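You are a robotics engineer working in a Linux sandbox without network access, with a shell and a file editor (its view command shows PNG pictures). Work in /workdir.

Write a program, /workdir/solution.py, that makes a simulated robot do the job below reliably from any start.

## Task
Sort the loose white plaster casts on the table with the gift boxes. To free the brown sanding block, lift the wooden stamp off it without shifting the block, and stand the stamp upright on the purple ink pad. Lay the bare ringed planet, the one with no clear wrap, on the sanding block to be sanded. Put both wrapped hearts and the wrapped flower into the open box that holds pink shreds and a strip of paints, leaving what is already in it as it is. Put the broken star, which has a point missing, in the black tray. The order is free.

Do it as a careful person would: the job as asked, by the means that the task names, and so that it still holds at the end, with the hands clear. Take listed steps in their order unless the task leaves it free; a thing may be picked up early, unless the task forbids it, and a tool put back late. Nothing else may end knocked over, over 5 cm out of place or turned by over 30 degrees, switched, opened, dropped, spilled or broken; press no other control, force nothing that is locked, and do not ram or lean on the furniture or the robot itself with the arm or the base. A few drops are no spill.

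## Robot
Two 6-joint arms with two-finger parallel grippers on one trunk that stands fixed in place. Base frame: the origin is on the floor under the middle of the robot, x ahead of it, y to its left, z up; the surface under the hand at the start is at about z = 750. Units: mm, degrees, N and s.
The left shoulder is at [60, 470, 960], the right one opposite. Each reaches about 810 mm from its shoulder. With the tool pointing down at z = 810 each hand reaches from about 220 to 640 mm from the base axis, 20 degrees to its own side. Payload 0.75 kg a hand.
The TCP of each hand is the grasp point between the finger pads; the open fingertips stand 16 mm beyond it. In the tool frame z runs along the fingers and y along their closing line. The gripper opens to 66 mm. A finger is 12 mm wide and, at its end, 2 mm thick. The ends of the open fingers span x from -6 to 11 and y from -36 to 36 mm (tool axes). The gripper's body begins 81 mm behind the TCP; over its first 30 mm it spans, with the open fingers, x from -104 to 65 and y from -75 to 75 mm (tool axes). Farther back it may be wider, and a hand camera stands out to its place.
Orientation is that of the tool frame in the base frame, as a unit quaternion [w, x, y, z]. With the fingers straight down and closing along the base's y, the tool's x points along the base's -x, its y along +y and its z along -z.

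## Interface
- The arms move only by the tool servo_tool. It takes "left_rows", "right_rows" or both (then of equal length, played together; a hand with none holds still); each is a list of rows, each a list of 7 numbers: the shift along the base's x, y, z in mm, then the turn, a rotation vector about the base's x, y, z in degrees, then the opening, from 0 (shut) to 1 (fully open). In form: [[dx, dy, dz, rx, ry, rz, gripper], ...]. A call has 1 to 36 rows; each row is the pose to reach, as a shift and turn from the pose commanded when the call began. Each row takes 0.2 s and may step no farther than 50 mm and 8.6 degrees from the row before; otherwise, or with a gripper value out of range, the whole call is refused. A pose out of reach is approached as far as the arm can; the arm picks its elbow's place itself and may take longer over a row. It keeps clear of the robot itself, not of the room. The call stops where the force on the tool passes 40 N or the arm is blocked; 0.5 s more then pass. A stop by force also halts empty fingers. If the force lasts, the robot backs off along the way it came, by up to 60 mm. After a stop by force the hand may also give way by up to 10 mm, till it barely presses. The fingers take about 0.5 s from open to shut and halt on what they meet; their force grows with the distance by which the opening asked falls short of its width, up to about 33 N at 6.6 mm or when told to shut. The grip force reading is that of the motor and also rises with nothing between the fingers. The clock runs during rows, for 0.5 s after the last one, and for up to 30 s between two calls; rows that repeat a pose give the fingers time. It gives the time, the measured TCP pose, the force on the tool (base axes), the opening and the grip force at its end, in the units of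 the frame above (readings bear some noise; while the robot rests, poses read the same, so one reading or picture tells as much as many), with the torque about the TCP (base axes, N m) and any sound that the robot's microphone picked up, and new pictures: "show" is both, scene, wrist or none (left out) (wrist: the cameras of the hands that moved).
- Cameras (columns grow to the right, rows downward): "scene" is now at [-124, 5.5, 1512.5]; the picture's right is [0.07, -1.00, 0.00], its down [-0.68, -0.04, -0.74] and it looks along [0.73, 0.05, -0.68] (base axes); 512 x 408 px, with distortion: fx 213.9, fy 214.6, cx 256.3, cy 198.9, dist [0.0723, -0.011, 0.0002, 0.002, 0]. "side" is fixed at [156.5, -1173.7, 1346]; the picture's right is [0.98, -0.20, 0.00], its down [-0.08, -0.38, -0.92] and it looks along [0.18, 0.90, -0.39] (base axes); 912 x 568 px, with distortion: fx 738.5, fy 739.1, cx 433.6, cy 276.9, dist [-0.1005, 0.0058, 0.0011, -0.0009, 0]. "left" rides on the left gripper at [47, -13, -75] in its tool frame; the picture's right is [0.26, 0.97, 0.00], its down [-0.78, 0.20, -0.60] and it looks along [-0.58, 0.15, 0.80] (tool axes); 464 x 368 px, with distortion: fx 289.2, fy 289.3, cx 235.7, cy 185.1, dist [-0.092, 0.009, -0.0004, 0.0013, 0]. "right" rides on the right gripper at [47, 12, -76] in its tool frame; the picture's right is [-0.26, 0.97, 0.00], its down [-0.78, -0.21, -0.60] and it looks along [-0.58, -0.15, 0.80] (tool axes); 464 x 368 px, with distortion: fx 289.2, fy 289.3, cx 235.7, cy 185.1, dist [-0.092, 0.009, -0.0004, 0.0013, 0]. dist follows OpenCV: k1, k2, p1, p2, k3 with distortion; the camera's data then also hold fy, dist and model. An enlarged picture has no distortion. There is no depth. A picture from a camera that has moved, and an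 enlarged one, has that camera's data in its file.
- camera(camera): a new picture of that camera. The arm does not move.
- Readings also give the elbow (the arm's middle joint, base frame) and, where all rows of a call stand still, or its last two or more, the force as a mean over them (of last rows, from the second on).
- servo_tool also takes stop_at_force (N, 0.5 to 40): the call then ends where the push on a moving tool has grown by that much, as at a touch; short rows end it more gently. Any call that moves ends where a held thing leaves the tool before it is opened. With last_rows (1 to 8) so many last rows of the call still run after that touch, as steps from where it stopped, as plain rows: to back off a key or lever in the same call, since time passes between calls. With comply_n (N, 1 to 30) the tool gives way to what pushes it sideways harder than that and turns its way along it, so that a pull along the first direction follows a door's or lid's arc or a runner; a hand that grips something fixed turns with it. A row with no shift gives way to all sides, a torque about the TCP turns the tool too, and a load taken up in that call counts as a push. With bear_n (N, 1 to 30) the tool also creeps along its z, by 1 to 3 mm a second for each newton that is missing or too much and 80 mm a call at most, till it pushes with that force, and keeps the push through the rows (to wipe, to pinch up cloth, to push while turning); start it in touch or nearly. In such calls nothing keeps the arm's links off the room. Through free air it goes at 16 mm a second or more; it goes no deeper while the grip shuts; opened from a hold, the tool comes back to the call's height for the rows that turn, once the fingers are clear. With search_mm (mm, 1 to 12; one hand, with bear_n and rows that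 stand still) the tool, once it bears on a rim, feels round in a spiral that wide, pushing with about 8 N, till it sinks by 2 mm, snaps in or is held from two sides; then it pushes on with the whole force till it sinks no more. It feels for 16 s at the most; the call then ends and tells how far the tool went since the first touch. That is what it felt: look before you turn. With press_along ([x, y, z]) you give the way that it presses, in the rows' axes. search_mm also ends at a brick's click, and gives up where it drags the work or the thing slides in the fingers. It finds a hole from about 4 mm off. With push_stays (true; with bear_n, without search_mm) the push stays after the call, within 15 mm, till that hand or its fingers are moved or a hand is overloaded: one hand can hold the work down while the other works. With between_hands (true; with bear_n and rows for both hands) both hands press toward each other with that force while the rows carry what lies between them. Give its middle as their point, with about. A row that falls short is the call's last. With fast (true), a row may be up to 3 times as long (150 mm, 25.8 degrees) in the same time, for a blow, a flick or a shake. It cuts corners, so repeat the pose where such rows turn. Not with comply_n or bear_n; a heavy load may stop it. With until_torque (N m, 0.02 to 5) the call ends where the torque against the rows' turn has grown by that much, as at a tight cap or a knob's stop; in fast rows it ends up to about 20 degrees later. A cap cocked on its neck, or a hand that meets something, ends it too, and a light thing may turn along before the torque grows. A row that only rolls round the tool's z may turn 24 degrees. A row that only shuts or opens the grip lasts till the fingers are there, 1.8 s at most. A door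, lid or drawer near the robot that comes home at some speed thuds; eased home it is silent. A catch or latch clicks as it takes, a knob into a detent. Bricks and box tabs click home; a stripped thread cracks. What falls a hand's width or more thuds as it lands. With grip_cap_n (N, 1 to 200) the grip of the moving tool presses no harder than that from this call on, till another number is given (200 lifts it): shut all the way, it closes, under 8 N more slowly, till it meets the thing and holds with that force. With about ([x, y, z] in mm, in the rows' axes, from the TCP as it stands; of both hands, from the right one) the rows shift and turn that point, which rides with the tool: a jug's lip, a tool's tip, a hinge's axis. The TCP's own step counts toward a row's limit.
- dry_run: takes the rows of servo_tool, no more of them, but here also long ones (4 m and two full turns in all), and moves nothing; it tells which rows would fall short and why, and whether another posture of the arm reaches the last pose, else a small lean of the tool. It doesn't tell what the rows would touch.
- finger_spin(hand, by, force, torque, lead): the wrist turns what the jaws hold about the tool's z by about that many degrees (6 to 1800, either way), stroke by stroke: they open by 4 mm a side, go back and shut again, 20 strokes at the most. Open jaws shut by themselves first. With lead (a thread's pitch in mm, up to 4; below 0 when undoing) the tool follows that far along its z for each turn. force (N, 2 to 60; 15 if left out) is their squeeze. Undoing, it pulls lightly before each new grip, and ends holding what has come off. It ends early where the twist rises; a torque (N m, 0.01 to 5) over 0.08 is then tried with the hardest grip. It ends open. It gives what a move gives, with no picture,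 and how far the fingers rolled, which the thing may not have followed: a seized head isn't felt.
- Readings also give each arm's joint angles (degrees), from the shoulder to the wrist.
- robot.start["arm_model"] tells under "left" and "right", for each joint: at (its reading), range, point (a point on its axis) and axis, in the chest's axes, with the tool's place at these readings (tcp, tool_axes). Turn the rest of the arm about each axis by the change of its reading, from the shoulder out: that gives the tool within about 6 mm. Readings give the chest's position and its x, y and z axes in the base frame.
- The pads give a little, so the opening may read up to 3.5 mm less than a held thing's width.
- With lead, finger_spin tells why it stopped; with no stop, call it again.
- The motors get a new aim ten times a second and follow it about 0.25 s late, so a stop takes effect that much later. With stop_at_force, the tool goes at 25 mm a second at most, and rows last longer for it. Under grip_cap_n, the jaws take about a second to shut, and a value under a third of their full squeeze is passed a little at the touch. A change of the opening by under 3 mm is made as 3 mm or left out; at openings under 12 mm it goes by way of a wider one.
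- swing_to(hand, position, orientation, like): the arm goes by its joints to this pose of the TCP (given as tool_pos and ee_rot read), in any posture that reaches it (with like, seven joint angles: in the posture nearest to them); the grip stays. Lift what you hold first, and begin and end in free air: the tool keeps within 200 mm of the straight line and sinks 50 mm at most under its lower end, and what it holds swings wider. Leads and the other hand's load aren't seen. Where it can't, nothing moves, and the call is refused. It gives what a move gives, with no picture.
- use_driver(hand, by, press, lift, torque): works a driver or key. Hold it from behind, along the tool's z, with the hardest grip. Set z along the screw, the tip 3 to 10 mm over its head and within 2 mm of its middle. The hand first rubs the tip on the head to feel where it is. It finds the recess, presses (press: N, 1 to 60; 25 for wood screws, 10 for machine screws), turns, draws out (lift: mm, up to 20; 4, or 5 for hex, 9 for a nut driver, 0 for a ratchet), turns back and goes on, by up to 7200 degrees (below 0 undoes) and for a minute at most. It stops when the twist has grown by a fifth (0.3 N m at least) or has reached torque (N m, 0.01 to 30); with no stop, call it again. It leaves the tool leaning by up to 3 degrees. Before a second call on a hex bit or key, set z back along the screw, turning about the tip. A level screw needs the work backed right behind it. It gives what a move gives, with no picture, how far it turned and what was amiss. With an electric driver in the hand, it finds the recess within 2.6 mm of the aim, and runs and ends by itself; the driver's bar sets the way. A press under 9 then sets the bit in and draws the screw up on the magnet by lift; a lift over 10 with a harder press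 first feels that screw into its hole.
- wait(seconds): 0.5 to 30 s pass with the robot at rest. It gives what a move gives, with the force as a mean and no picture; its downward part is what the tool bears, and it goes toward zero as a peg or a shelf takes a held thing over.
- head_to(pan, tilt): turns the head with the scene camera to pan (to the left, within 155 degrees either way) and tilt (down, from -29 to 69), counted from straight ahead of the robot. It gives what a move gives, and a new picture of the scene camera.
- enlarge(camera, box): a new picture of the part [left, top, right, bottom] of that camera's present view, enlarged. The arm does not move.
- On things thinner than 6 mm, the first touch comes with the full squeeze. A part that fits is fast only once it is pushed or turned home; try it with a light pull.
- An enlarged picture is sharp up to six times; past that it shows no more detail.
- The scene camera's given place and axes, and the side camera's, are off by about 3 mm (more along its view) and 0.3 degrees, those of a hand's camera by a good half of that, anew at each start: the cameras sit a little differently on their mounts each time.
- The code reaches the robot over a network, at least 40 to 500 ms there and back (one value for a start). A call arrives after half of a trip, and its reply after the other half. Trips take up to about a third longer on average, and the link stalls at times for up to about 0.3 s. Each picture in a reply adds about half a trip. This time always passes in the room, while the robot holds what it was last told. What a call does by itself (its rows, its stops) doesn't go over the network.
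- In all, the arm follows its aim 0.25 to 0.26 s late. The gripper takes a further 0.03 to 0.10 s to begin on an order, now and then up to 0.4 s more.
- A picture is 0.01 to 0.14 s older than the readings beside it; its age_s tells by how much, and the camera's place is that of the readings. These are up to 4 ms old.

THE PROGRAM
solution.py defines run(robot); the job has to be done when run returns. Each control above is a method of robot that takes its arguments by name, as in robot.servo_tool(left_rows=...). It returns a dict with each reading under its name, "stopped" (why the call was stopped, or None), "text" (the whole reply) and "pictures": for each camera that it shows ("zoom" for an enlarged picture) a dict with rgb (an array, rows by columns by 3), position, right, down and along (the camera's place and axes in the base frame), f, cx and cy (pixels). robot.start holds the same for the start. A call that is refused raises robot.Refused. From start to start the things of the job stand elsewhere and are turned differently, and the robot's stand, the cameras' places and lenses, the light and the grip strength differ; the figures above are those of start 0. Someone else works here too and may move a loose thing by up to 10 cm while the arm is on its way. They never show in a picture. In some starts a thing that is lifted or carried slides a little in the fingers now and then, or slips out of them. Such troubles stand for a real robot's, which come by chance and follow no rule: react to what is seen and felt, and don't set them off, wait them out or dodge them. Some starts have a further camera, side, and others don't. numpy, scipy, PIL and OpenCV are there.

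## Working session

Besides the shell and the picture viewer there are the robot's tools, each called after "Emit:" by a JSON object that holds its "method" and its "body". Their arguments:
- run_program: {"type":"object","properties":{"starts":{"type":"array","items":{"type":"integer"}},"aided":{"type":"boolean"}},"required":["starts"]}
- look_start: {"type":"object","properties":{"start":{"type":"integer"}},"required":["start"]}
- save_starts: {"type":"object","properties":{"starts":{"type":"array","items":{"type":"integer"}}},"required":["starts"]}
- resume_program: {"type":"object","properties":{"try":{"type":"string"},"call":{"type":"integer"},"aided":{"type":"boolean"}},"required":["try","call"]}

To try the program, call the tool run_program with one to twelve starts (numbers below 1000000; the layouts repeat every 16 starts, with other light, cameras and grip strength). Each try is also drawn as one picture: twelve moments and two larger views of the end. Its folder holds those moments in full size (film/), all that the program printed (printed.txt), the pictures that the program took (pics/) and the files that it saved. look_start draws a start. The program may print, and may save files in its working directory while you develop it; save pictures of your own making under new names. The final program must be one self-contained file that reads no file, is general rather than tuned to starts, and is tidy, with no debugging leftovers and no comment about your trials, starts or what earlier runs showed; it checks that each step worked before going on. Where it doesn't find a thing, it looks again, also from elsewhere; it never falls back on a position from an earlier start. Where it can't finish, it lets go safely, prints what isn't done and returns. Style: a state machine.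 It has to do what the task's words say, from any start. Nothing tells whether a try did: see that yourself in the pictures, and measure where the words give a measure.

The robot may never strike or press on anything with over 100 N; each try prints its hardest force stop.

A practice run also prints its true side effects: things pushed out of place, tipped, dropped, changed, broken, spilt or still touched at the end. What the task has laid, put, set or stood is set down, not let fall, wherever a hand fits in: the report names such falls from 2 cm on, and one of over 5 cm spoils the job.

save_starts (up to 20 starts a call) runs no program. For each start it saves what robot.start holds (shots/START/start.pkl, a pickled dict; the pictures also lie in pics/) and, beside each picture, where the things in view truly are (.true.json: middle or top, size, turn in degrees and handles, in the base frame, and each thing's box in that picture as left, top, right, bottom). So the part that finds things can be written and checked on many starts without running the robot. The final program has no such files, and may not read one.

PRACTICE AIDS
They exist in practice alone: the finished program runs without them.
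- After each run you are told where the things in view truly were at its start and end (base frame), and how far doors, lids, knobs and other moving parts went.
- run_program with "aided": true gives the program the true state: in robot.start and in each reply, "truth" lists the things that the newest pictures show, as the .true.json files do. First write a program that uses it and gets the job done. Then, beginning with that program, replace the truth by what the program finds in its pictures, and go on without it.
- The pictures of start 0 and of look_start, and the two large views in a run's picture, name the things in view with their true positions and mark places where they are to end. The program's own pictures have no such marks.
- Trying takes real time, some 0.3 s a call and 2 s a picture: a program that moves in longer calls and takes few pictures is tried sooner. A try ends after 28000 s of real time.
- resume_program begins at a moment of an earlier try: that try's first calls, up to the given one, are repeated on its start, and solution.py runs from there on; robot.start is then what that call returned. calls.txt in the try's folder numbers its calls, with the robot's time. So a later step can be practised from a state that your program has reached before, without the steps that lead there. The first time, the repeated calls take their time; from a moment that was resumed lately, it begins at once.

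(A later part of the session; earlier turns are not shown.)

Emit:
{"method": "run_program", "body": {"starts": [0,1,2,3], "aided": true}}

```text
start 0: the program ran to its end; ended at 356 s after 211 calls; force stops 2, the hardest at 44 N; side effects: none; picture: runs/009_start0/film.png
truly, at the start (base frame, mm): stamp middle [364.0, -120.0, 820.0], turned -90.0 degrees; ink pad middle [360.0, -26.0, 757.0], turned 0.0 degrees; wrapped plaster heart middle [355.0, 420.0, 760.0], turned -169.0 degrees; sample box top [332.0, 229.0, 753.0], turned -88.0 degrees; wrapped plaster flower middle [366.0, 571.0, 761.0], turned -17.0 degrees; wrapped plaster heart middle [363.0, 60.0, 793.0], turned -90.0 degrees; plaster planet middle [365.0, -200.0, 761.0], turned 0.0 degrees; sanding block middle [365.0, -120.0, 766.0], turned -90.0 degrees; broken plaster star middle [325.0, -375.0, 759.0], turned 80.0 degrees; black tray top [503.0, -286.0, 754.0], turned 65.0 degrees; sample box tuck flap middle [426.0, 232.0, 928.0], turned to 59.0 degrees (shut 0.0, open 90.0); sample box lid middle [406.0, 231.0, 855.0], turned to 115.0 degrees (shut 0.0, open 150.0); green paint pot lid middle [359.0, 216.0, 797.0], turned to -0.0 degrees (shut 0.0, open 160.0); yellow paint pot lid middle [358.0, 245.0, 797.0], turned to -0.0 degrees (shut 0.0, open 160.0); orange paint pot lid middle [359.0, 188.0, 797.0], turned to -0.0 degrees (shut 0.0, open 160.0); brown paint pot lid middle [357.0, 274.0, 797.0], turned to -0.0 degrees (shut 0.0, open 160.0)
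truly, at the end (base frame, mm): stamp middle [357.0, -26.0, 803.0], turned -4.0 degrees; ink pad middle [360.0, -26.0, 757.0], turned 0.0 degrees; wrapped plaster heart middle [299.0, 155.0, 796.0], turned 90.0 degrees; wrapped plaster flower middle [308.0, 221.0, 801.0], turned -55.0 degrees; wrapped plaster heart middle [301.0, 279.0, 794.0], turned -109.0 degrees; plaster planet middle [365.0, -200.0, 761.0], turned 0.0 degrees; sanding block middle [364.0, -121.0, 766.0], turned -90.0 degrees; broken plaster star middle [507.0, -285.0, 764.0], turned 106.0 degrees; black tray top [503.0, -286.0, 754.0], turned 65.0 degrees; gift box lid middle [542.0, 552.0, 965.0], turned to -0.0 degrees (shut 0.0, open 150.0); gift box lid middle [523.0, 635.0, 965.0], turned to -0.0 degrees (shut 0.0, open 150.0); gift box middle [542.0, 536.0, 948.0], turned 180.0 degrees; gift box middle [523.0, 651.0, 948.0], turned -1.0 degrees; gift box lid middle [549.0, 529.0, 909.0], turned to -0.0 degrees (shut 0.0, open 150.0); gift box lid middle [565.0, 395.0, 965.0], turned to -0.0 degrees (shut 0.0, open 150.0); gift box middle [549.0, 545.0, 892.0], turned 2.0 degrees
truly, parts that move: sample box tuck flap turns from 0 (shut) to 90 (open) degrees: 59 at the start, 59 to 59 on the way, 59 at the end; sample box lid turns from 0 (shut) to 150 (open) degrees: 115 at the start, 115 to 115 on the way, 115 at the end; green paint pot lid turns from 0 (shut) to 160 (open) degrees: -0 at the start, -0 to -0 on the way, -0 at the end; yellow paint pot lid turns from 0 (shut) to 160 (open) degrees: -0 at the start, -0 to -0 on the way, -0 at the end; orange paint pot lid turns from 0 (shut) to 160 (open) degrees: -0 at the start, -0 to -0 on the way, -0 at the end; brown paint pot lid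 turns from 0 (shut) to 160 (open) degrees: -0 at the start, -0 to -0 on the way, -0 at the end; gift box lid turns from 0 (shut) to 150 (open) degrees: -0 at the start, -0 to -0 on the way, -0 at the end; gift box lid turns from 0 (shut) to 150 (open) degrees: -0 at the start, -0 to -0 on the way, -0 at the end
Trouble in 'carry': the left arm was stopped: stopped in row 7 (left hand): the held thing left the tool; the commanded pose is now the measured one
Trouble in 'aim': the heart isn't where it was
Trouble in 'grip': the fingers missed the flower
Not done: the planet isn't at the sanding block.
finish: boxed {-63.0: 'heart', 63.0: 'heart', 0.0: 'flower'} troubles 3

start 1: the program ran to its end; ended at 311 s after 152 calls; force stops 0; side effects: none; picture: runs/009_start1/film.png
truly, at the start (base frame, mm): stamp middle [414.0, -270.0, 820.0], turned -90.0 degrees; ink pad middle [410.0, -176.0, 757.0], turned 0.0 degrees; wrapped plaster heart middle [389.0, 250.0, 760.0], turned 93.0 degrees; sample box top [382.0, 79.0, 753.0], turned -88.0 degrees; wrapped plaster flower middle [398.0, 396.0, 760.0], turned 115.0 degrees; wrapped plaster heart middle [413.0, -90.0, 793.0], turned -90.0 degrees; plaster planet middle [415.0, -350.0, 761.0], turned 0.0 degrees; sanding block middle [415.0, -270.0, 766.0], turned -90.0 degrees; broken plaster star middle [393.0, -463.0, 759.0], turned -129.0 degrees; black tray top [530.0, -420.0, 754.0], turned -89.0 degrees; sample box tuck flap middle [476.0, 82.0, 928.0], turned to 59.0 degrees (shut 0.0, open 90.0); sample box lid middle [456.0, 81.0, 855.0], turned to 115.0 degrees (shut 0.0, open 150.0); gift box lid middle [596.0, -234.0, 909.0], turned to -0.0 degrees (shut 0.0, open 150.0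); gift box middle [597.0, -218.0, 892.0], turned -2.0 degrees; green paint pot lid middle [409.0, 66.0, 797.0], turned to -0.0 degrees (shut 0.0, open 160.0); orange paint pot lid middle [409.0, 38.0, 797.0], turned to -0.0 degrees (shut 0.0, open 160.0)
truly, at the end (base frame, mm): stamp middle [410.0, -173.0, 803.0], turned -1.0 degrees; ink pad middle [410.0, -176.0, 757.0], turned 0.0 degrees; wrapped plaster heart middle [371.0, 15.0, 799.0], turned 68.0 degrees; sample box top [383.0, 80.0, 753.0], turned -88.0 degrees; wrapped plaster flower middle [347.0, 132.0, 791.0], turned 90.0 degrees; wrapped plaster heart middle [413.0, -90.0, 793.0], turned -90.0 degrees; plaster planet middle [413.0, -264.0, 790.0], turned -80.0 degrees; sanding block middle [414.0, -269.0, 766.0], turned -91.0 degrees; broken plaster star middle [525.0, -416.0, 764.0], turned -140.0 degrees; black tray top [530.0, -420.0, 754.0], turned -89.0 degrees; gift box lid middle [573.0, 485.0, 965.0], turned to -0.0 degrees (shut 0.0, open 150.0); gift box middle [573.0, 501.0, 948.0], turned -1.0 degrees; gift box lid middle [592.0, 402.0, 965.0], turned to -0.0 degrees (shut 0.0, open 150.0); gift box lid middle [592.0, 498.0, 909.0], turned to -0.0 degrees (shut 0.0, open 150.0); gift box middle [592.0, 386.0, 948.0], turned 180.0 degrees; gift box middle [592.0, 514.0, 892.0], turned 1.0 degrees
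truly, parts that move: sample box tuck flap turns from 0 (shut) to 90 (open) degrees: 59 at the start, 59 to 59 on the way, 59 at the end; sample box lid turns from 0 (shut) to 150 (open) degrees: 115 at the start, 115 to 115 on the way, 115 at the end; gift box lid turns from 0 (shut) to 150 (open) degrees: -0 at the start, -0 to -0 on the way, -0 at the end; green paint pot lid turns from 0 (shut) to 160 (open) degrees: -0 at the start, -0 to -0 on the way, -0 at the end; orange paint pot lid turns from 0 (shut) to 160 (open) degrees: -0 at the start, -0 to -0 on the way, -0 at the end; gift box lid turns from 0 (shut) to 150 (open) degrees: -0 at the start, -0 to -0 on the way, -0 at the end; gift box lid turns from 0 (shut) to 150 (open) degrees: -0 at the start, -0 to -0 on the way, -0 at the end; gift box lid turns from 0 (shut) to 150 (open) degrees: -0 at the start, -0 to -0 on the way, -0 at the end
Not done: the heart isn't at the open box.
finish: boxed {63.0: 'flower', -63.0: 'heart'} troubles 0

start 2: the program ran to its end; ended at 547 s after 290 calls; force stops 0; side effects: none; picture: runs/009_start2/film.png
truly, at the start (base frame, mm): stamp middle [364.0, -170.0, 820.0], turned -90.0 degrees; ink pad middle [360.0, -76.0, 757.0], turned 0.0 degrees; wrapped plaster heart middle [326.0, 345.0, 760.0], turned -167.0 degrees; sample box top [332.0, 179.0, 753.0], turned -88.0 degrees; wrapped plaster flower middle [353.0, 487.0, 760.0], turned -155.0 degrees; wrapped plaster heart middle [363.0, 10.0, 793.0], turned -90.0 degrees; plaster planet middle [365.0, -250.0, 761.0], turned 0.0 degrees; sanding block middle [365.0, -170.0, 766.0], turned -90.0 degrees; broken plaster star middle [337.0, -335.0, 759.0], turned -176.0 degrees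; black tray top [501.0, -329.0, 754.0], turned 88.0 degrees; sample box tuck flap middle [426.0, 182.0, 928.0], turned to 59.0 degrees (shut 0.0, open 90.0); sample box lid middle [406.0, 181.0, 855.0], turned to 115.0 degrees (shut 0.0, open 150.0); orange paint pot lid middle [359.0, 138.0, 797.0], turned to -0.0 degrees (shut 0.0, open 160.0); green paint pot lid middle [359.0, 166.0, 797.0], turned to -0.0 degrees (shut 0.0, open 160.0); pink paint pot lid middle [360.0, 109.0, 797.0], turned to -0.0 degrees (shut 0.0, open 160.0); yellow paint pot lid middle [358.0, 195.0, 797.0], turned to -0.0 degrees (shut 0.0, open 160.0)
truly, at the end (base frame, mm): stamp middle [357.0, -79.0, 803.0], turned -180.0 degrees; ink pad middle [360.0, -76.0, 757.0], turned 0.0 degrees; wrapped plaster heart middle [326.0, 345.0, 760.0], turned -167.0 degrees; sample box top [335.0, 176.0, 753.0], turned -87.0 degrees; wrapped plaster flower middle [303.0, 224.0, 794.0], turned -153.0 degrees; wrapped plaster heart middle [318.0, 112.0, 798.0], turned -86.0 degrees; plaster planet middle [365.0, -250.0, 761.0], turned 0.0 degrees; sanding block middle [364.0, -170.0, 766.0], turned -90.0 degrees; broken plaster star middle [500.0, -324.0, 764.0], turned -179.0 degrees; black tray top [501.0, -329.0, 754.0], turned 88.0 degrees; gift box lid middle [523.0, 585.0, 965.0], turned to -0.0 degrees (shut 0.0, open 150.0); gift box lid middle [542.0, 502.0, 965.0], turned to -0.0 degrees (shut 0.0, open 150.0); gift box middle [523.0, 601.0, 948.0], turned -1.0 degrees; gift box middle [542.0, 486.0, 948.0], turned 180.0 degrees; gift box lid middle [549.0, 479.0, 909.0], turned to -0.0 degrees (shut 0.0, open 150.0); gift box lid middle [542.0, 598.0, 909.0], turned to -0.0 degrees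 (shut 0.0, open 150.0)
truly, parts that move: sample box tuck flap turns from 0 (shut) to 90 (open) degrees: 59 at the start, 59 to 59 on the way, 59 at the end; sample box lid turns from 0 (shut) to 150 (open) degrees: 115 at the start, 115 to 115 on the way, 115 at the end; orange paint pot lid turns from 0 (shut) to 160 (open) degrees: -0 at the start, -0 to -0 on the way, -0 at the end; green paint pot lid turns from 0 (shut) to 160 (open) degrees: -0 at the start, -0 to -0 on the way, -0 at the end; pink paint pot lid turns from 0 (shut) to 160 (open) degrees: -0 at the start, -0 to -0 on the way, -0 at the end; yellow paint pot lid turns from 0 (shut) to 160 (open) degrees: -0 at the start, -0 to -0 on the way, -0 at the end; gift box lid turns from 0 (shut) to 150 (open) degrees: -0 at the start, -0 to -0 on the way, -0 at the end; gift box lid turns from 0 (shut) to 150 (open) degrees: -0 at the start, -0 to -0 on the way, -0 at the end
Trouble in 'carry': the right arm was stopped: stopped in row 5 (right hand): the held thing left the tool; the commanded pose is now the measured one
Trouble in 'aim': the stamp isn't where it was
Trouble in 'aim': the flower isn't where it was
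Trouble in 'grip': the fingers missed the flower
Trouble in 'grip': the fingers missed the flower
Trouble in 'grip': the fingers missed the flower
Trouble in 'grip': the fingers missed the flower
Trouble in 'grip': the fingers missed the flower
Trouble in 'grip': the fingers missed the flower
Trouble in 'grip': the fingers missed the flower
Trouble in 'grip': the fingers missed the flower
Trouble in 'grip': the fingers missed the flower
Trouble in 'grip': the fingers missed the flower
Trouble in 'grip': the fingers missed the flower
Not done: the heart isn't at the open box.
Not done: the planet isn't at the sanding block.
Not done: the flower isn't at the open box.
finish: boxed {-63.0: 'heart', 63.0: 'flower'} troubles 14

start 3: the program ran to its end; ended at 519 s after 256 calls; force stops 0; side effects: none; picture: runs/009_start3/film.png
truly, at the start (base frame, mm): stamp middle [414.0, -320.0, 820.0], turned -90.0 degrees; ink pad middle [410.0, -226.0, 757.0], turned 0.0 degrees; wrapped plaster heart middle [395.0, 223.0, 760.0], turned -158.0 degrees; sample box top [382.0, 29.0, 753.0], turned -88.0 degrees; wrapped plaster flower middle [402.0, 331.0, 760.0], turned -78.0 degrees; wrapped plaster heart middle [413.0, -140.0, 793.0], turned -90.0 degrees; plaster planet middle [415.0, -400.0, 761.0], turned 0.0 degrees; sanding block middle [415.0, -320.0, 766.0], turned -90.0 degrees; broken plaster star middle [399.0, -502.0, 759.0], turned 21.0 degrees; black tray top [554.0, -472.0, 754.0], turned 165.0 degrees; sample box tuck flap middle [476.0, 32.0, 928.0], turned to 59.0 degrees (shut 0.0, open 90.0); sample box lid middle [456.0, 31.0, 855.0], turned to 115.0 degrees (shut 0.0, open 150.0); orange paint pot lid middle [409.0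, -12.0, 797.0], turned to -0.0 degrees (shut 0.0, open 160.0); green paint pot lid middle [409.0, 16.0, 797.0], turned to -0.0 degrees (shut 0.0, open 160.0); pink paint pot lid middle [410.0, -41.0, 797.0], turned to -0.0 degrees (shut 0.0, open 160.0); yellow paint pot lid middle [408.0, 45.0, 797.0], turned to -0.0 degrees (shut 0.0, open 160.0)
truly, at the end (base frame, mm): stamp middle [414.0, -320.0, 820.0], turned -90.0 degrees; ink pad middle [410.0, -226.0, 757.0], turned 0.0 degrees; wrapped plaster heart middle [358.0, 94.0, 799.0], turned -111.0 degrees; sample box top [384.0, 29.0, 753.0], turned -89.0 degrees; wrapped plaster flower middle [402.0, 331.0, 760.0], turned -78.0 degrees; wrapped plaster heart middle [413.0, -140.0, 793.0], turned -90.0 degrees; plaster planet middle [415.0, -400.0, 761.0], turned 0.0 degrees; sanding block middle [415.0, -320.0, 766.0], turned -90.0 degrees; broken plaster star middle [555.0, -476.0, 764.0], turned 42.0 degrees; black tray top [554.0, -472.0, 754.0], turned 165.0 degrees; gift box lid middle [573.0, 435.0, 965.0], turned to -0.0 degrees (shut 0.0, open 150.0); gift box middle [573.0, 451.0, 948.0], turned -1.0 degrees; gift box lid middle [592.0, 448.0, 909.0], turned to -0.0 degrees (shut 0.0, open 150.0); gift box lid middle [592.0, 352.0, 965.0], turned to -0.0 degrees (shut 0.0, open 150.0); gift box middle [592.0, 464.0, 892.0], turned 1.0 degrees; gift box middle [592.0, 336.0, 948.0], turned 180.0 degrees
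truly, parts that move: sample box tuck flap turns from 0 (shut) to 90 (open) degrees: 59 at the start, 59 to 59 on the way, 59 at the end; sample box lid turns from 0 (shut) to 150 (open) degrees: 115 at the start, 115 to 115 on the way, 115 at the end; orange paint pot lid turns from 0 (shut) to 160 (open) degrees: -0 at the start, -0 to -0 on the way, -0 at the end; green paint pot lid turns from 0 (shut) to 160 (open) degrees: -0 at the start, -0 to -0 on the way, -0 at the end; pink paint pot lid turns from 0 (shut) to 160 (open) degrees: -0 at the start, -0 to -0 on the way, -0 at the end; yellow paint pot lid turns from 0 (shut) to 160 (open) degrees: -0 at the start, -0 to -0 on the way, -0 at the end; gift box lid turns from 0 (shut) to 150 (open) degrees: -0 at the start, -0 to -0 on the way, -0 at the end; gift box lid turns from 0 (shut) to 150 (open) degrees: -0 at the start, -0 to -0 on the way, -0 at the end
Trouble in 'aim': the heart isn't where it was
Trouble in 'grip': the fingers missed the heart
Trouble in 'grip': the fingers missed the heart
Trouble in 'grip': the fingers missed the heart
Trouble in 'grip': the fingers missed the heart
Trouble in 'grip': the fingers missed the heart
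Trouble in 'grip': the fingers missed the heart
Trouble in 'grip': the fingers missed the heart
Trouble in 'grip': the fingers missed the heart
Trouble in 'grip': the fingers missed the heart
Trouble in 'grip': the fingers missed the heart
Trouble in 'grip': the fingers missed the heart
Trouble in 'grip': the fingers missed the heart
Trouble in 'grip': the fingers missed the heart
Not done: the heart isn't at the open box.
Not done: the heart isn't at the open box.
Not done: the stamp isn't at the ink pad.
Not done: the planet isn't at the sanding block.
Not done: the flower isn't at the open box.
finish: boxed {63.0: 'heart'} troubles 14
```

```bash
cd /workdir; cut -c1-420 runs/009_start0/debug.txt; cut -c1-420 runs/009_start1/debug.txt
```

```text
scene: box 330 229 750 y1 s1.00; block 361 -119 750 y90 s0.90; pad 357 -26 750 y0 s0.86; sponge 362 60 750 y90 s0.79; tray 498 -284 750 y63 s0.51; stamp 361 -118 781 y-85 s0.63; star 318 -370 750 y80 s0.80; heart 355 417 750 y-169 s0.75; flower 368 571 750 y-24 s0.70; heart 364 61 782 y-86 s0.66; planet 362 -200 750 y-6 s0.62
  cal left 3 [-0.3  0.1  0.2  2.2 -1.4  1.4 -2.5 -3.7  3.6]
  cal right 3 [ 0.1  0.1  0.2  0.   0.9 -1.9  0.6  2.  -0. ]
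[choose call 28 t 49]
MOVE broken star: right y80 l-8 q5=34 room50 turn30 up34 bk0 slot None cost6 to [ 497.6 -284.   754. ]
  look broken star shift [ 0.5 -1.5] turn 0 score 0.83 pics 4 call 31
  down miss [ 0.4 -0.6 -0.2  0.2 -0.  -0.1] gap 62.1
  shut miss [ 0.1 -0.7 -0.4  0.1  0.1 -0.1] gap 41.0
[carry call 34 t 62]
  carried miss [-0.6 -0.1  0.2  0.2  0.3  0. ] gap 41.0
  look black tray shift [ 2.5 -3. ] turn 1 score 0.58 pics 5 call 36
  set miss [ 1.4 -0.3  2.3  0.2 -0.1 -0.1] gap 40.8
scene: box 330 229 750 y1 s1.00; block 361 -119 750 y90 s0.91; pad 357 -26 750 y0 s0.89; sponge 362 60 750 y-90 s0.79; stamp 360 -118 781 y-85 s0.65; heart 355 417 750 y-170 s0.74; flower 368 571 750 y-24 s0.70; heart 364 61 782 y-86 s0.68; planet 362 -200 750 y-3 s0.62; star 502 -284 750 y104 s0.58
scene: box 330 229 750 y1 s1.00; block 361 -119 750 y90 s0.90; pad 357 -26 750 y0 s0.85; sponge 362 60 750 y90 s0.79; stamp 360 -118 781 y-85 s0.63; heart 355 417 750 y-169 s0.75; flower 368 571 750 y-24 s0.70; heart 364 61 782 y-86 s0.67; planet 362 -200 750 y-6 s0.62; star 502 -284 750 y104 s0.58
[choose call 57 t 79]
MOVE heart: left y145 l-8 q5=20 room12 turn-20 up100 bk0 slot 63.0 cost41 to [319.3 291.5 790. ]
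  look heart shift [2.  0.5] turn 0 score 0.60 pics 4 call 60
  down miss [-0.8 -0.2  1.7 -0.1  0.2  0.2] gap 65.9
  shut miss [ 1.   1.9  1.5 -0.  -0.2  0.3] gap 54.5
[carry call 63 t 108]
  !! call 64 time_s: 110.8 | left joints allow a turn about the tool's z of: [320.0, -20.0] | stopped in row 7 (left hand): the held thing left the tool; the commanded pose is now the measured one stopped in row 7 (left hand): the held thing left the tool; the commanded pose is now the measured one
TROUBLE the left arm was stopped: stopped in row 7 (left hand): the held thing left the tool; the commanded pose is now the measured one call 64 
[recover call 64 t 111]
scene: box 330 229 750 y1 s1.00; block 361 -119 750 y90 s0.91; pad 357 -26 750 y0 s0.89; sponge 362 60 750 y-90 s0.79; tray 494 -289 750 y64 s0.40; stamp 360 -117 781 y-85 s0.63; flower 368 571 750 y-24 s0.70; heart 362 419 750 y-165 s0.70; heart 364 61 782 y-86 s0.68; planet 362 -200 750 y-3 s0.62; star 499 -283 754 y105 s0.57
[choose call 72 t 121]
MOVE heart: left y149 l-8 q5=20 room14 turn-100 up24 bk40 slot -63.0 cost45 to [316.3 165.4 790. ]
  look heart shift [1.5 0. ] turn 1 score 0.56 pics 5 call 75
  down miss [ 0.1 -0.7  2.2 -0.3 -0.3 -0.2] gap 65.9
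  shut miss [-0.1 -1.5  2.2 -0.1 -0.4 -0.3] gap 54.8
[carry call 78 t 142]
  carried miss [ 0.2 -0.1 -0.3  0.1 -0.1 -0.3] gap 54.5
  set miss [ 2.  -1.1  3.3 -0.6 -0.4 -0.2] gap 54.5
scene: box 330 229 750 y1 s1.00; block 361 -119 750 y90 s0.92; pad 357 -26 750 y0 s0.89; sponge 362 60 750 y-90 s0.79; stamp 361 -118 781 y-85 s0.64; flower 368 571 750 y-24 s0.70; heart 364 61 782 y-86 s0.68; planet 362 -200 750 y-3 s0.62; star 502 -284 750 y104 s0.57
scene: box 330 229 750 y1 s1.00; block 361 -119 750 y90 s0.90; pad 357 -26 750 y0 s0.86; sponge 362 60 750 y90 s0.79; stamp 360 -118 781 y-85 s0.63; flower 368 571 750 y-24 s0.70; heart 364 61 782 y-86 s0.67; planet 362 -200 750 y-6 s0.62; star 502 -284 750 y104 s0.58
[choose call 101 t 162]
MOVE heart: left y-132 l-24 q5=76 room11 turn-20 up24 bk24 slot 63.0 cost35 to [314.3 291.4 790. ]
  look heart shift [-3.5  8. ] turn -4 score 0.68 pics 6 call 104
TROUBLE the heart isn't where it was call 104 
[recover call 104 t 184]
scene: box 330 229 750 y1 s1.00; block 361 -119 750 y90 s0.91; pad 357 -26 750 y0 s0.89; sponge 362 60 750 y-90 s0.79; stamp 361 -118 781 y-85 s0.65; flower 368 571 750 y-24 s0.70; heart 365 61 782 y-86 s0.68; planet 362 -200 750 y-3 s0.62; star 502 -284 750 y104 s0.57
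scene: box 330 229 750 y1 s1.00; block 361 -119 750 y90 s0.90; pad 357 -26 750 y0 s0.86; sponge 362 60 750 y90 s0.79; stamp 360 -118 781 y-85 s0.63; flower 368 571 750 y-24 s0.70; heart 364 61 782 y-86 s0.66; planet 362 -200 750 y-6 s0.62; star 502 -284 750 y104 s0.58
[choose call 122 t 193]
MOVE heart: left y-132 l-24 q5=76 room11 turn-20 up24 bk24 slot 63.0 cost35 to [314.3 291.4 790. ]
  look heart shift [-2.5  6.5] turn -4 score 0.66 pics 7 call 125
  down miss [ 0.5 -2.3  2.7 -0.3 -0.4 -0.2] gap 65.9
  shut miss [ 1.3 -1.3 -0.7 -0.2 -0.5 -0.4] gap 54.5
[carry call 128 t 220]
  carried miss [-0.5  0.5  0.2  0.2  0.2 -0.2] gap 54.5
  set miss [ 0.3 -0.2  1.5 -0.   0.1  0. ] gap 54.5
scene: box 323 232 750 y-1 s1.00; block 361 -119 750 y90 s0.91; pad 357 -26 750 y0 s0.90; sponge 363 60 750 y90 s0.96; stamp 360 -117 781 y-85 s0.64; flower 368 571 750 y-24 s0.70; planet 362 -200 750 y-3 s0.62; star 502 -284 750 y104 s0.57
scene: box 323 232 750 y-1 s1.00; block 361 -119 750 y90 s0.90; pad 357 -26 750 y0 s0.85; sponge 363 60 750 y90 s0.97; stamp 361 -118 781 y-85 s0.63; flower 368 571 750 y-24 s0.70; planet 362 -200 750 y-3 s0.63; star 502 -284 750 y104 s0.58
[choose call 150 t 239]
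MOVE stamp: right y-40 l8 q5=59 room14 turn80 up16 bk0 slot None cost6 to [357.  -25.8 764.5]
  look stamp shift [0.4 0.8] turn -6 score 0.63 pics 6 call 153
  down miss [ 0.4  0.5  0.8  0.3 -0.2  0.3] gap 58.9
  shut miss [ 0.5 -0.6 -2.3  0.1 -0.1  0.4] gap 25.1
[carry call 156 t 262]
  carried miss [-1.   0.5 -1.3 -0.2  0.4  0.2] gap 25.1
  look ink pad shift [1.5 0.5] turn 1 score 0.41 pics 6 call 158
  set miss [-0.4  2.1 -0.  -0.2  0.2  0.3] gap 25.1
scene: box 323 232 750 y-1 s1.00; block 359 -120 750 y90 s0.97; pad 357 -26 750 y0 s0.74; sponge 363 60 750 y90 s0.96; stamp 352 -25 764 y-2 s0.75; flower 368 571 750 y-23 s0.70; planet 362 -200 750 y-3 s0.62; star 502 -284 750 y104 s0.57
scene: box 323 232 750 y-1 s1.00; block 359 -120 750 y-90 s0.96; pad 357 -26 750 y0 s0.76; sponge 363 60 750 y90 s0.97; stamp 352 -25 764 y-2 s0.67; flower 368 571 750 y-24 s0.70; planet 362 -200 750 y-3 s0.63; star 502 -284 750 y104 s0.58
[choose call 179 t 280]
MOVE flower: left y36 l32 q5=20 room12 turn-30 up24 bk12 slot 0.0 cost32 to [308.2 232.1 790. ]
  look flower shift [0.5 0. ] turn 2 score 0.65 pics 8 call 182
  down miss [-1.5 -0.1  3.1 -0.3 -0.5  0.7] gap 65.9
  !! call 185 time_s: 304.6 | left joints allow a turn about the tool's z of: [330.0, -10.0] | stops so far: 1, the hardest at 44 N | stopped in row 1 (left hand): the force on the tool passed its limit at 44 N (the readings are from after the stop); the commanded pose is now the measured one stopped in row 1 (left hand): the force on the tool passed its limit at 44 N (the readings are from after the stop); the comma
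  shut miss [-3.4  1.8  2.9 -0.3 -0.3  1.4] gap 60.2
TROUBLE the fingers missed the flower call 185 
[recover call 185 t 305]
scene: box 323 232 750 y-1 s1.00; block 359 -120 750 y90 s0.97; pad 357 -26 750 y0 s0.74; sponge 363 60 750 y90 s0.96; tray 469 -277 750 y63 s0.40; stamp 352 -25 764 y-2 s0.74; flower 368 572 750 y-26 s0.68; planet 362 -200 750 y-3 s0.62; star 499 -283 754 y104 s0.57
[choose call 193 t 314]
MOVE flower: left y34 l32 q5=19 room13 turn-30 up24 bk12 slot 0.0 cost33 to [308.2 232.1 790. ]
  look flower shift [-2.  0.] turn 5 score 0.67 pics 9 call 196
  down miss [-2.9 -1.2  3.5 -0.5 -0.3  0.8] gap 65.9
  !! call 199 time_s: 333.6 | left joints allow a turn about the tool's z of: [330.0, -10.0] | stops so far: 2, the hardest at 44 N | stopped in row 1 (left hand): the force on the tool passed its limit at 44 N (the readings are from after the stop); the commanded pose is now the measured one stopped in row 1 (left hand): the force on the tool passed its limit at 44 N (the readings are from after the stop); the comma
  shut miss [-4.1  3.   3.5  0.1 -0.3  0.9] gap 52.9
[carry call 199 t 334]
  carried miss [-7.2  2.4  3.8 -0.4 -0.1  1.3] gap 52.9
  set miss [-4.9 -0.8  7.8 -0.8 -0.3  1.6] gap 52.9
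scene: box 323 232 750 y-1 s1.00; block 359 -120 750 y90 s0.97; pad 357 -26 750 y0 s0.74; sponge 363 60 750 y90 s0.96; tray 494 -289 750 y64 s0.43; stamp 352 -25 764 y-2 s0.75; planet 362 -200 750 y-3 s0.62; star 499 -283 754 y104 s0.57
[choose call 211 t 355]
[finish call 211 t 355]
scene: box 376 80 750 y1 s1.00; block 410 -266 750 y-90 s0.84; pad 405 -174 750 y0 s0.82; sponge 408 -88 750 y90 s0.79; tray 524 -416 750 y90 s0.69; stamp 406 -265 781 y-93 s0.50; flower 392 396 750 y-5 s0.81; star 392 -462 750 y-129 s0.78; heart 381 250 750 y95 s0.76; heart 412 -88 782 y-86 s0.69; planet 411 -348 750 y-1 s0.69
  cal left 3 [-0.6 -0.3  0.6  1.7 -1.8  1.4 -6.1 -2.3 -0.2]
  cal right 3 [-0.5  0.1  0.1  3.   2.4  0.6  3.7 -2.9 -3.1]
[choose call 28 t 50]
MOVE broken star: right y-129 l8 q5=39 room32 turn-10 up34 bk0 slot None cost5 to [ 524.  -416.1  754. ]
  look broken star shift [1. 0.] turn 0 score 0.95 pics 4 call 31
  down miss [-0.2 -0.8 -0.3  0.  -0.2 -0.2] gap 62.1
  shut miss [-1.1 -1.1 -1.1  0.   0.2 -0. ] gap 41.9
[carry call 34 t 64]
  carried miss [-0.8 -0.2 -0.6  0.  -0.3  0.1] gap 41.6
  look black tray shift [3.5 0.5] turn 0 score 0.48 pics 5 call 36
  set miss [ 0.  -0.3  2.4 -0.  -0.5 -0.1] gap 41.4
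scene: box 376 80 750 y1 s1.00; block 410 -267 750 y-90 s0.82; pad 405 -174 750 y0 s0.84; sponge 408 -88 750 y90 s0.76; tray 524 -416 750 y90 s0.70; stamp 407 -265 781 y-90 s0.53; flower 392 396 750 y-5 s0.80; heart 380 250 750 y95 s0.75; star 523 -416 754 y-139 s0.73; planet 411 -348 750 y-1 s0.71; heart 412 -88 782 y-85 s0.69
[choose call 46 t 82]
MOVE stamp: right y-45 l8 q5=49 room9 turn90 up16 bk0 slot None cost5 to [ 405.2 -173.9  764.5]
  look stamp shift [2.3 0.4] turn 0 score 0.53 pics 6 call 49
  down miss [ 0.1  0.3  0.3 -0.1 -0.   0.3] gap 61.4
  shut miss [ 0.2 -0.6 -1.6 -0.1  0.1  0.2] gap 25.1
[carry call 52 t 99]
  carried miss [-0.3  0.8  0.1  0.1  0.1  0.2] gap 24.8
  look ink pad shift [0. 0.] turn 1 score 0.36 pics 6 call 54
  set miss [ 0.3  0.6 -0.3 -0.2  0.2 -0.1] gap 24.8
scene: box 376 80 750 y1 s1.00; block 409 -266 750 y-90 s0.94; pad 405 -174 750 y0 s0.70; sponge 408 -88 750 y-90 s0.77; tray 524 -416 750 y90 s0.70; stamp 402 -168 764 y-3 s0.72; flower 392 396 750 y-5 s0.80; heart 380 250 750 y95 s0.75; star 523 -416 754 y-139 s0.72; planet 411 -348 750 y-1 s0.71; heart 412 -88 782 y-85 s0.69
[choose call 64 t 117]
MOVE flower: left y-125 l-16 q5=33 room16 turn-40 up24 bk0 slot 63.0 cost17 to [359.3 139.9 790. ]
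  look flower shift [1. 1.] turn 1 score 0.68 pics 4 call 67
  down miss [-0.2  0.5 -0.7  0.2  0.2  0.3] gap 66.0
  shut miss [-0.   1.1 -0.7  0.2  0.2  0.4] gap 53.4
[carry call 70 t 139]
  carried miss [-1.3  0.3 -1.4  0.2 -0.3  0.2] gap 53.4
  set miss [ 0.8 -0.3  0.1 -0.2 -0.3  0.2] gap 53.4
scene: box 376 80 750 y1 s1.00; block 409 -266 750 y-90 s0.94; pad 405 -174 750 y0 s0.71; sponge 408 -88 750 y90 s0.77; tray 524 -416 750 y90 s0.70; stamp 402 -168 764 y-4 s0.71; heart 381 250 750 y95 s0.75; star 523 -416 754 y-139 s0.73; planet 411 -348 750 y-1 s0.71; heart 412 -88 782 y-85 s0.69
[choose call 82 t 162]
MOVE PRE heart: left y141 l-40 q5=26 room15 turn0 up16 bk0 slot None cost18 to [390.8 295.  750. ]
  look heart shift [0.5 2.5] turn -3 score 0.64 pics 5 call 86
  down miss [-0.9  1.1  1.5  0.1  0.  -0.3] gap 66.0
  shut miss [ 0.6 -1.   1.3 -0.3 -0.3  0.1] gap 54.5
[carry call 89 t 183]
  carried miss [-0.4  0.1  0.2 -0.2 -0.4 -0.3] gap 54.5
  set miss [ 1.8 -1.2  3.4 -0.4 -0.6  0.1] gap 54.5
scene: box 376 80 750 y1 s1.00; block 409 -266 750 y-90 s0.94; pad 405 -174 750 y0 s0.72; sponge 408 -88 750 y90 s0.77; tray 524 -416 750 y90 s0.70; stamp 402 -168 764 y-4 s0.71; star 523 -416 754 y-139 s0.74; heart 391 292 750 y97 s0.72; planet 411 -348 750 y-1 s0.71; heart 412 -88 782 y-85 s0.68
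[choose call 101 t 201]
MOVE heart: left y-129 l-8 q5=38 room16 turn-30 up24 bk24 slot -63.0 cost18 to [362.4  19.9 790. ]
  look heart shift [0.5 1.5] turn -2 score 0.68 pics 6 call 104
  down miss [ 0.2  0.2  0.3 -0.  -0.2 -0.1] gap 65.5
  shut miss [-0.2  0.4 -0.6 -0.2 -0.1 -0.1] gap 54.5
[carry call 107 t 222]
  carried miss [-0.7  0.2 -0.2 -0.1 -0.1  0.1] gap 54.5
  set miss [ 0.6 -0.2  1.1 -0.4 -0.3  0.1] gap 54.5
scene: box 376 80 750 y1 s1.00; block 409 -266 750 y90 s0.93; pad 405 -174 750 y0 s0.72; sponge 408 -88 750 y90 s0.76; tray 524 -416 750 y90 s0.70; stamp 403 -168 764 y-4 s0.73; star 523 -416 754 y-139 s0.73; planet 411 -348 750 y-1 s0.71; heart 412 -88 782 y-85 s0.69
[choose call 119 t 245]
MOVE PRE planet: right y89 l24 q5=34 room3 turn0 PUSH slot None cost13 to [ 410.5 -377.5  750. ]
  look planet shift [2.3 0.9] turn 5 score 0.55 pics 7 call 122
  down miss [-0.  -0.3 -0.4  0.  -0.1  0. ] gap 66.0
  pushed miss [ 0.1  0.7  0.3 -0.1 -0.5  0.3] gap 54.1
scene: box 376 80 750 y1 s1.00; block 408 -266 750 y89 s0.93; pad 405 -174 750 y0 s0.72; sponge 408 -88 750 y90 s0.77; tray 524 -416 750 y90 s0.70; stamp 402 -168 764 y-4 s0.72; planet 411 -373 750 y0 s0.82; star 523 -416 754 y-139 s0.73; heart 412 -88 782 y-85 s0.69
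[choose call 134 t 273]
MOVE planet: right y166 l32 q5=73 room8 turn-80 up16 bk0 slot None cost9 to [ 408.  -265.7  781. ]
  look planet shift [ 4.1 -1.8] turn 0 score 0.88 pics 8 call 137
  down miss [-0.4 -0.4 -0.1  0.3  0.1  0. ] gap 62.1
  shut miss [-1.5  0.1 -1.4  0.1 -0.   0. ] gap 43.2
[carry call 140 t 291]
  carried miss [-0.2 -0.   0.1  0.2  0.1 -0.2] gap 43.2
  look sanding block shift [-1.2  7. ] turn 0 score 0.16 pics 8 call 142
  set miss [-0.3 -0.3  0.   0.2 -0.2 -0.1] gap 43.2
scene: box 376 80 750 y1 s1.00; block 408 -266 750 y89 s0.87; pad 405 -174 750 y0 s0.71; sponge 408 -88 750 y-90 s0.77; tray 524 -416 750 y90 s0.70; stamp 402 -168 764 y-4 s0.65; star 523 -416 754 y-140 s0.73; planet 408 -261 781 y-81 s0.72; heart 412 -88 782 y-85 s0.69
[choose call 152 t 310]
[finish call 152 t 310]
```

View /workdir/runs/009_start0/film.png

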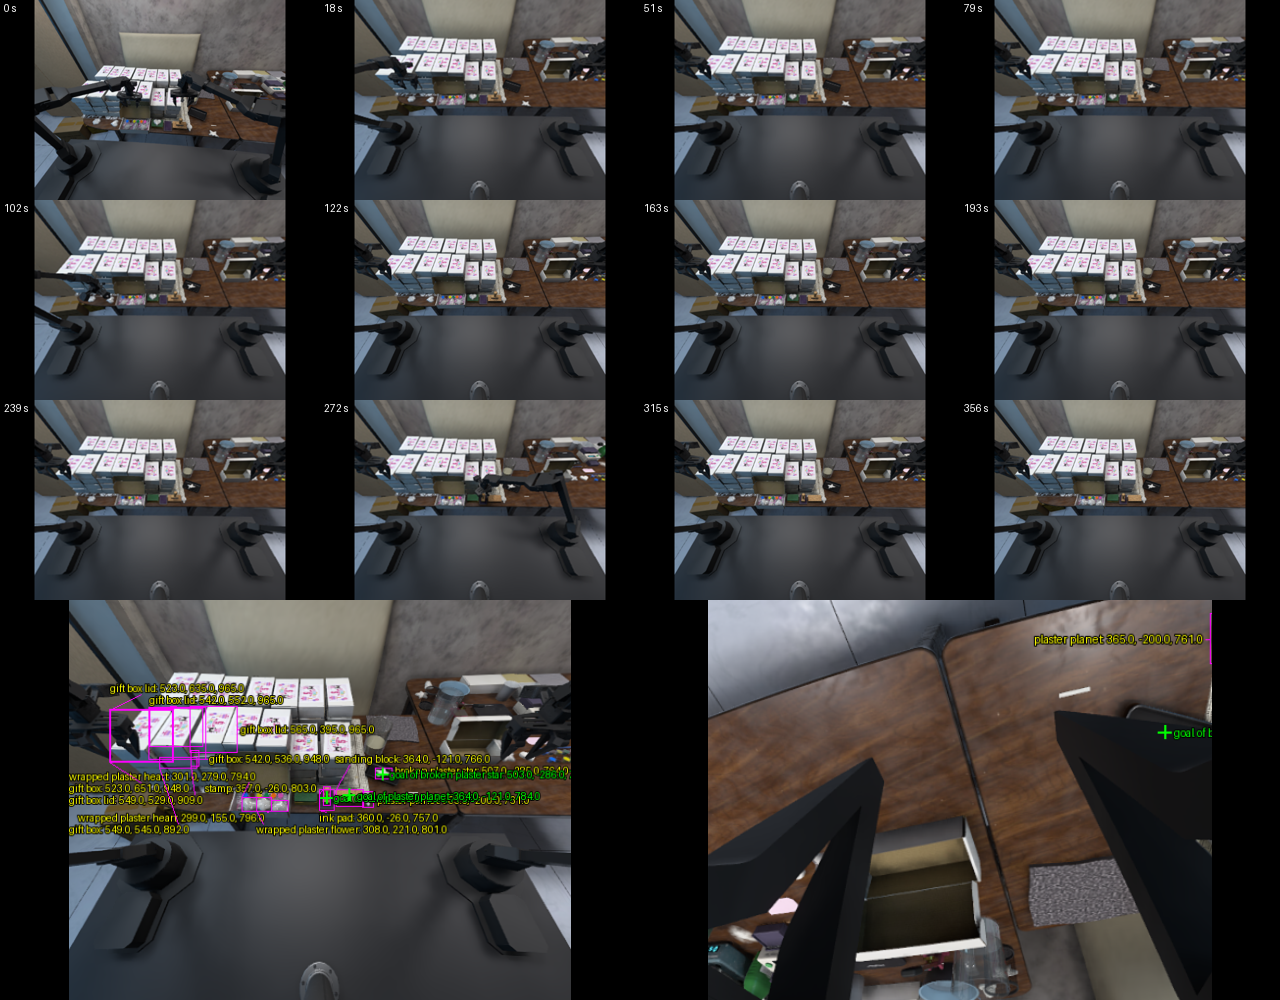

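```bash
cd /workdir; cat > dbg.py <<'E'
import sys,re
# compact debug view: scene lines show only what changed
for run in sys.argv[1:]:
    print('==',run); last={}
    for l in open(f'/workdir/runs/{run}/debug.txt'):
        l=l.rstrip()
        if l.startswith('scene:'):
            cur={}
            for t in l[7:].split('; '):
                w=t.split(); n=w[0]
                if n=='heart': n+='S' if float(w[3])>770 else 'T'
                if n in cur: n+='2'
                cur[n]=(t,[float(v) for v in w[1:4]],float(w[5][1:]))
            ch=[cur[n][0] for n in cur if n not in last or max(abs(a-b) for a,b in zip(cur[n][1],last[n][1]))>2.5]
            gone=[n for n in last if n not in cur]
            print('scene:','; '.join(ch),'GONE '+','.join(gone) if gone else ''); last=cur
        elif l.startswith('[carry'): continue
        else:
            l=re.sub(r"(left|right) joints allow[^|]*\| ",'',l); l=re.sub(r' +',' ',l)
            print(l[:210])
E
python3 dbg.py 009_start2 | head -75;  python3 dbg.py 009_start3 | head -45
```

```text
== 009_start2
scene: box 329 179 750 y1 s1.00; block 359 -168 750 y-90 s0.88; pad 355 -75 750 y0 s0.85; sponge 360 11 750 y90 s0.79; tray 494 -325 750 y86 s0.67; stamp 358 -167 781 y-92 s0.56; star 332 -336 750 y-177 s0.81; flower 351 487 750 y26 s0.75; heart 323 343 750 y-166 s0.74; heart 362 11 782 y-86 s0.66; planet 361 -249 750 y-4 s0.65 
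 cal left 3 [ 0.2 0. 0.8 -2.8 -1. 1.6 3.4 4.3 7.2]
 cal right 3 [ 0.1 -0.5 0.2 1.4 0.2 -0. -0.3 0.2 -1.8]
[choose call 28 t 52]
MOVE broken star: right y3 l0 q5=31 room20 turn0 up34 bk0 slot None cost5 to [ 494.1 -325.4 754. ]
 look broken star shift [0. 0.] turn 2 score 0.87 pics 4 call 31
 down miss [ 2. 1. 1. 0.4 -0.4 0. ] gap 62.0
 shut miss [ 2.3 1.2 0.8 0.4 -0.5 0. ] gap 41.4
 carried miss [ 0.6 -1. 0.9 0.1 -0.2 0.1] gap 41.4
 look black tray shift [ 0.5 -0.5] turn 4 score 0.43 pics 5 call 36
 set miss [ 0.4 0.8 3.7 0.2 -0.2 -0.3] gap 41.4
scene: star 493 -326 754 y-179 s0.71 
[choose call 46 t 80]
MOVE heart: right y-132 l-24 q5=30 room11 turn0 up24 bk24 slot -63.0 cost34 to [314.9 118.8 790. ]
 look heart shift [-3. -1.] turn -4 score 0.79 pics 5 call 50
 down miss [ 0.1 0.6 0.3 0. 0.2 -0.2] gap 65.9
 shut miss [ 1.4 0.6 0.4 0.1 -0. -0.3] gap 54.2
 !! call 54 time_s: 107.5 | stopped in row 5 (right hand): the held thing left the tool; the commanded pose is now the measured one stopped in row 5 (right hand): the held thing left the tool; the commanded pos
TROUBLE the right arm was stopped: stopped in row 5 (right hand): the held thing left the tool; the commanded pose is now the measured one call 54
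[recover call 54 t 108]
scene: heart 363 6 782 y-86 s0.65 
[choose call 63 t 122]
MOVE heart: right y-132 l-24 q5=29 room11 turn0 up24 bk24 slot -63.0 cost34 to [314.9 118.8 790. ]
 look heart shift [-3. 0.] turn -3 score 0.77 pics 5 call 67
 down miss [ 0.4 0.2 0.5 0.1 -0.1 0.3] gap 65.9
 shut miss [ 2.2 1.6 0.4 0.4 -0.3 -0.3] gap 54.2
 carried miss [ 0.2 -0.8 -0.6 -0.1 0.1 -0.2] gap 54.2
 set miss [ 0.2 -1. 0.8 -0. -0. -0.1] gap 54.2
scene:  GONE heartS
[choose call 82 t 169]
MOVE stamp: right y45 l8 q5=44 room25 turn-90 up16 bk0 slot None cost6 to [355.5 -75. 764.5]
 look stamp shift [ 0. -2.7] turn 23 score 0.10 pics 6 call 85
TROUBLE the stamp isn't where it was call 85
[recover call 85 t 179]
scene:  
[choose call 91 t 183]
MOVE stamp: right y44 l8 q5=45 room25 turn-90 up16 bk0 slot None cost6 to [355.5 -75. 764.5]
 look stamp shift [6.2 2.7] turn 5 score 0.04 pics 7 call 94
 down miss [ 0.7 -0.9 0. -0.1 -0.1 -0.3] gap 61.2
 shut miss [ 2.3 0.4 0.2 0.3 -0.5 -0.3] gap 25.3
 carried miss [-0.1 -0.2 -0.5 0.2 -0. -0.3] gap 25.2
 look ink pad shift [-0.5 -0.5] turn -1 score 0.41 pics 8 call 99
 set miss [-0.9 0.4 1.1 0.1 -0.2 -0.2] gap 25.1
scene: stamp 350 -77 764 y-3 s0.73 
[choose call 109 t 220]
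MOVE flower: left y-155 l-8 q5=18 room13 turn0 up24 bk12 slot 63.0 cost22 to [312.6 238.8 790. ]
 look flower shift [0.5 2. ] turn 0 score 0.71 pics 4 call 112
 down miss [ 1.1 1.1 1.3 0.2 -0.7 0.7] gap 65.9
 shut miss [-2.5 8.2 0.8 0.4 0. 0.6] gap 42.8
 carried miss [-1. 0.2 -1.3 -0.1 -0.2 0. ] gap 42.7
 set miss [ 0.8 0.1 0.1 -0.3 -0.7 0.3] gap 42.7
scene: flower 261 373 750 y-21 s0.59 
[choose call 126 t 263]
MOVE flower: left y-21 l-8 q5=31 room6 turn-130 up24 bk0 slot 0.0 cost19 to [313.8 178.8 790. ]
 look flower shift [ 1.5 -4. ] turn 20 score 0.26 pics 5 call 129
TROUBLE the flower isn't where it was call 129
[recover call 129 t 274]
scene:  
[choose call 136 t 279]
MOVE flower: left y-21 l-8 q5=32 room6 turn-130 up24 bk0 slot 0.0 cost19 to [313.8 178.8 790. ]
 look flower shift [ 2. -2.5] turn 19 score 0.23 pics 6 call 139
 down miss [-0.5 -0.4 0.3 0.1 -0.2 -0.1] gap 65.7
 shut miss [-1. 0.2 -0.7 0. -0.1 -0.1] gap 0.0
TROUBLE the fingers missed the flower call 142
[recover call 142 t 296]
scene:  
[choose call 150 t 304]
MOVE flower: left y-21 l-8 q5=32 room6 turn-130 up24 bk0 slot 0.0 cost19 to [313.8 178.8 790. ]
 look flower shift [ 2. -2.] turn 20 score 0.27 pics 7 call 153
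 down miss [-0.1 0.7 -1.1 0.1 -0.1 -0.1] gap 65.9
 shut miss [-0.5 1. -1.3 0.3 -0. 0. ] gap 0.0
TROUBLE the fingers missed the flower call 156
[recover call 156 t 320]
scene:  
== 009_start3
scene: box 379 36 750 y0 s1.00; block 413 -311 750 y-90 s0.78; pad 409 -220 750 y0 s0.82; sponge 412 -133 750 y-90 s0.78; tray 552 -465 750 y-15 s0.58; stamp 410 -312 781 y-90 s0.53; star 397 -490 750 y22 s0.88; heart 395 225 750 y-160 s0.76; flower 400 338 750 y-18 s0.75; planet 415 -394 750 y-1 s0.71; heart 416 -133 782 y-86 s0.64 
 cal left 3 [ 0.2 0. -0.3 0.5 2.4 1.2 5.3 2.8 -1.5]
 cal right 3 [ 0.4 -0.5 -0. -1.6 0.5 2. 3.2 8.5 -4.7]
[choose call 28 t 50]
MOVE broken star: right y-158 l0 q5=34 room34 turn20 up34 bk0 slot None cost5 to [ 551.9 -464.6 754. ]
 look broken star shift [ 2. -1.] turn -1 score 0.87 pics 4 call 31
 down miss [ 0.7 0.3 -0.6 0. -0.1 -0.4] gap 61.9
 shut miss [ 0.3 0.4 -2. 0. -0.1 -0.7] gap 41.8
 carried miss [-2.4 -0.8 1.1 -0.1 -0.3 -0.1] gap 41.8
 look black tray shift [2.5 0.5] turn 1 score 0.50 pics 5 call 36
 set miss [ 0.5 0. 0.9 0.2 -0.4 -0.3] gap 41.8
scene: star 551 -464 754 y43 s0.63 
[choose call 46 t 85]
MOVE heart: left y153 l-8 q5=29 room13 turn50 up24 bk12 slot 63.0 cost24 to [363.5 99.2 790. ]
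 look heart shift [2.5 2. ] turn 4 score 0.70 pics 3 call 50
 down miss [ 0.1 0.5 -0.2 -0.1 -0.1 -0.1] gap 65.9
 shut miss [ 0.3 0.9 -0.6 0. -0.2 0. ] gap 54.4
 carried miss [-1.4 -0.5 0.4 -0. 0. -0.5] gap 54.4
 set miss [ 0.5 0.6 0.1 -0.1 0.1 0.1] gap 54.4
scene: tray 570 -470 750 y-15 s0.45; heart 320 309 750 y133 s0.62 
[choose call 64 t 126]
MOVE heart: left y-93 l0 q5=28 room16 turn-70 up24 bk0 slot -63.0 cost16 to [363.8 -26.8 790. ]
 look heart shift [ 4. -8.4] turn 1 score 0.18 pics 4 call 67
TROUBLE the heart isn't where it was call 67
[recover call 67 t 138]
scene: tray 552 -465 750 y-15 s0.59 
[choose call 74 t 145]
MOVE heart: left y-93 l-8 q5=34 room18 turn-90 up24 bk0 slot -63.0 cost16 to [368.8 -26.8 790. ]
 look heart shift [ 7.5 18.4] turn -4 score 0.25 pics 5 call 77
 down miss [-0.1 0.6 0.7 -0.1 -0.1 0. ] gap 65.5
 shut miss [-0.1 1.2 -0.4 -0.1 0.1 -0. ] gap 0.0
TROUBLE the fingers missed the heart call 80
[recover call 80 t 166]
scene:  
[choose call 88 t 174]
MOVE heart: left y-90 l-8 q5=34 room17 turn-70 up24 bk0 slot -63.0 cost15 to [363.8 -23.8 790. ]
 look heart shift [ 7.5 17.4] turn -7 score 0.31 pics 6 call 91
 down miss [ 1.2 0.6 -0.3 -0.1 -0.2 -0. ] gap 65.9
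 shut miss [ 1. 3. -2.1 0.2 0. 0.4] gap 0.0
TROUBLE the fingers missed the heart call 94
[recover call 94 t 195]
scene:  
[choose call 102 t 203]
MOVE heart: left y-93 l0 q5=28 room16 turn-70 up24 bk0 slot -63.0 cost16 to [363.8 -26.8 790. ]
```

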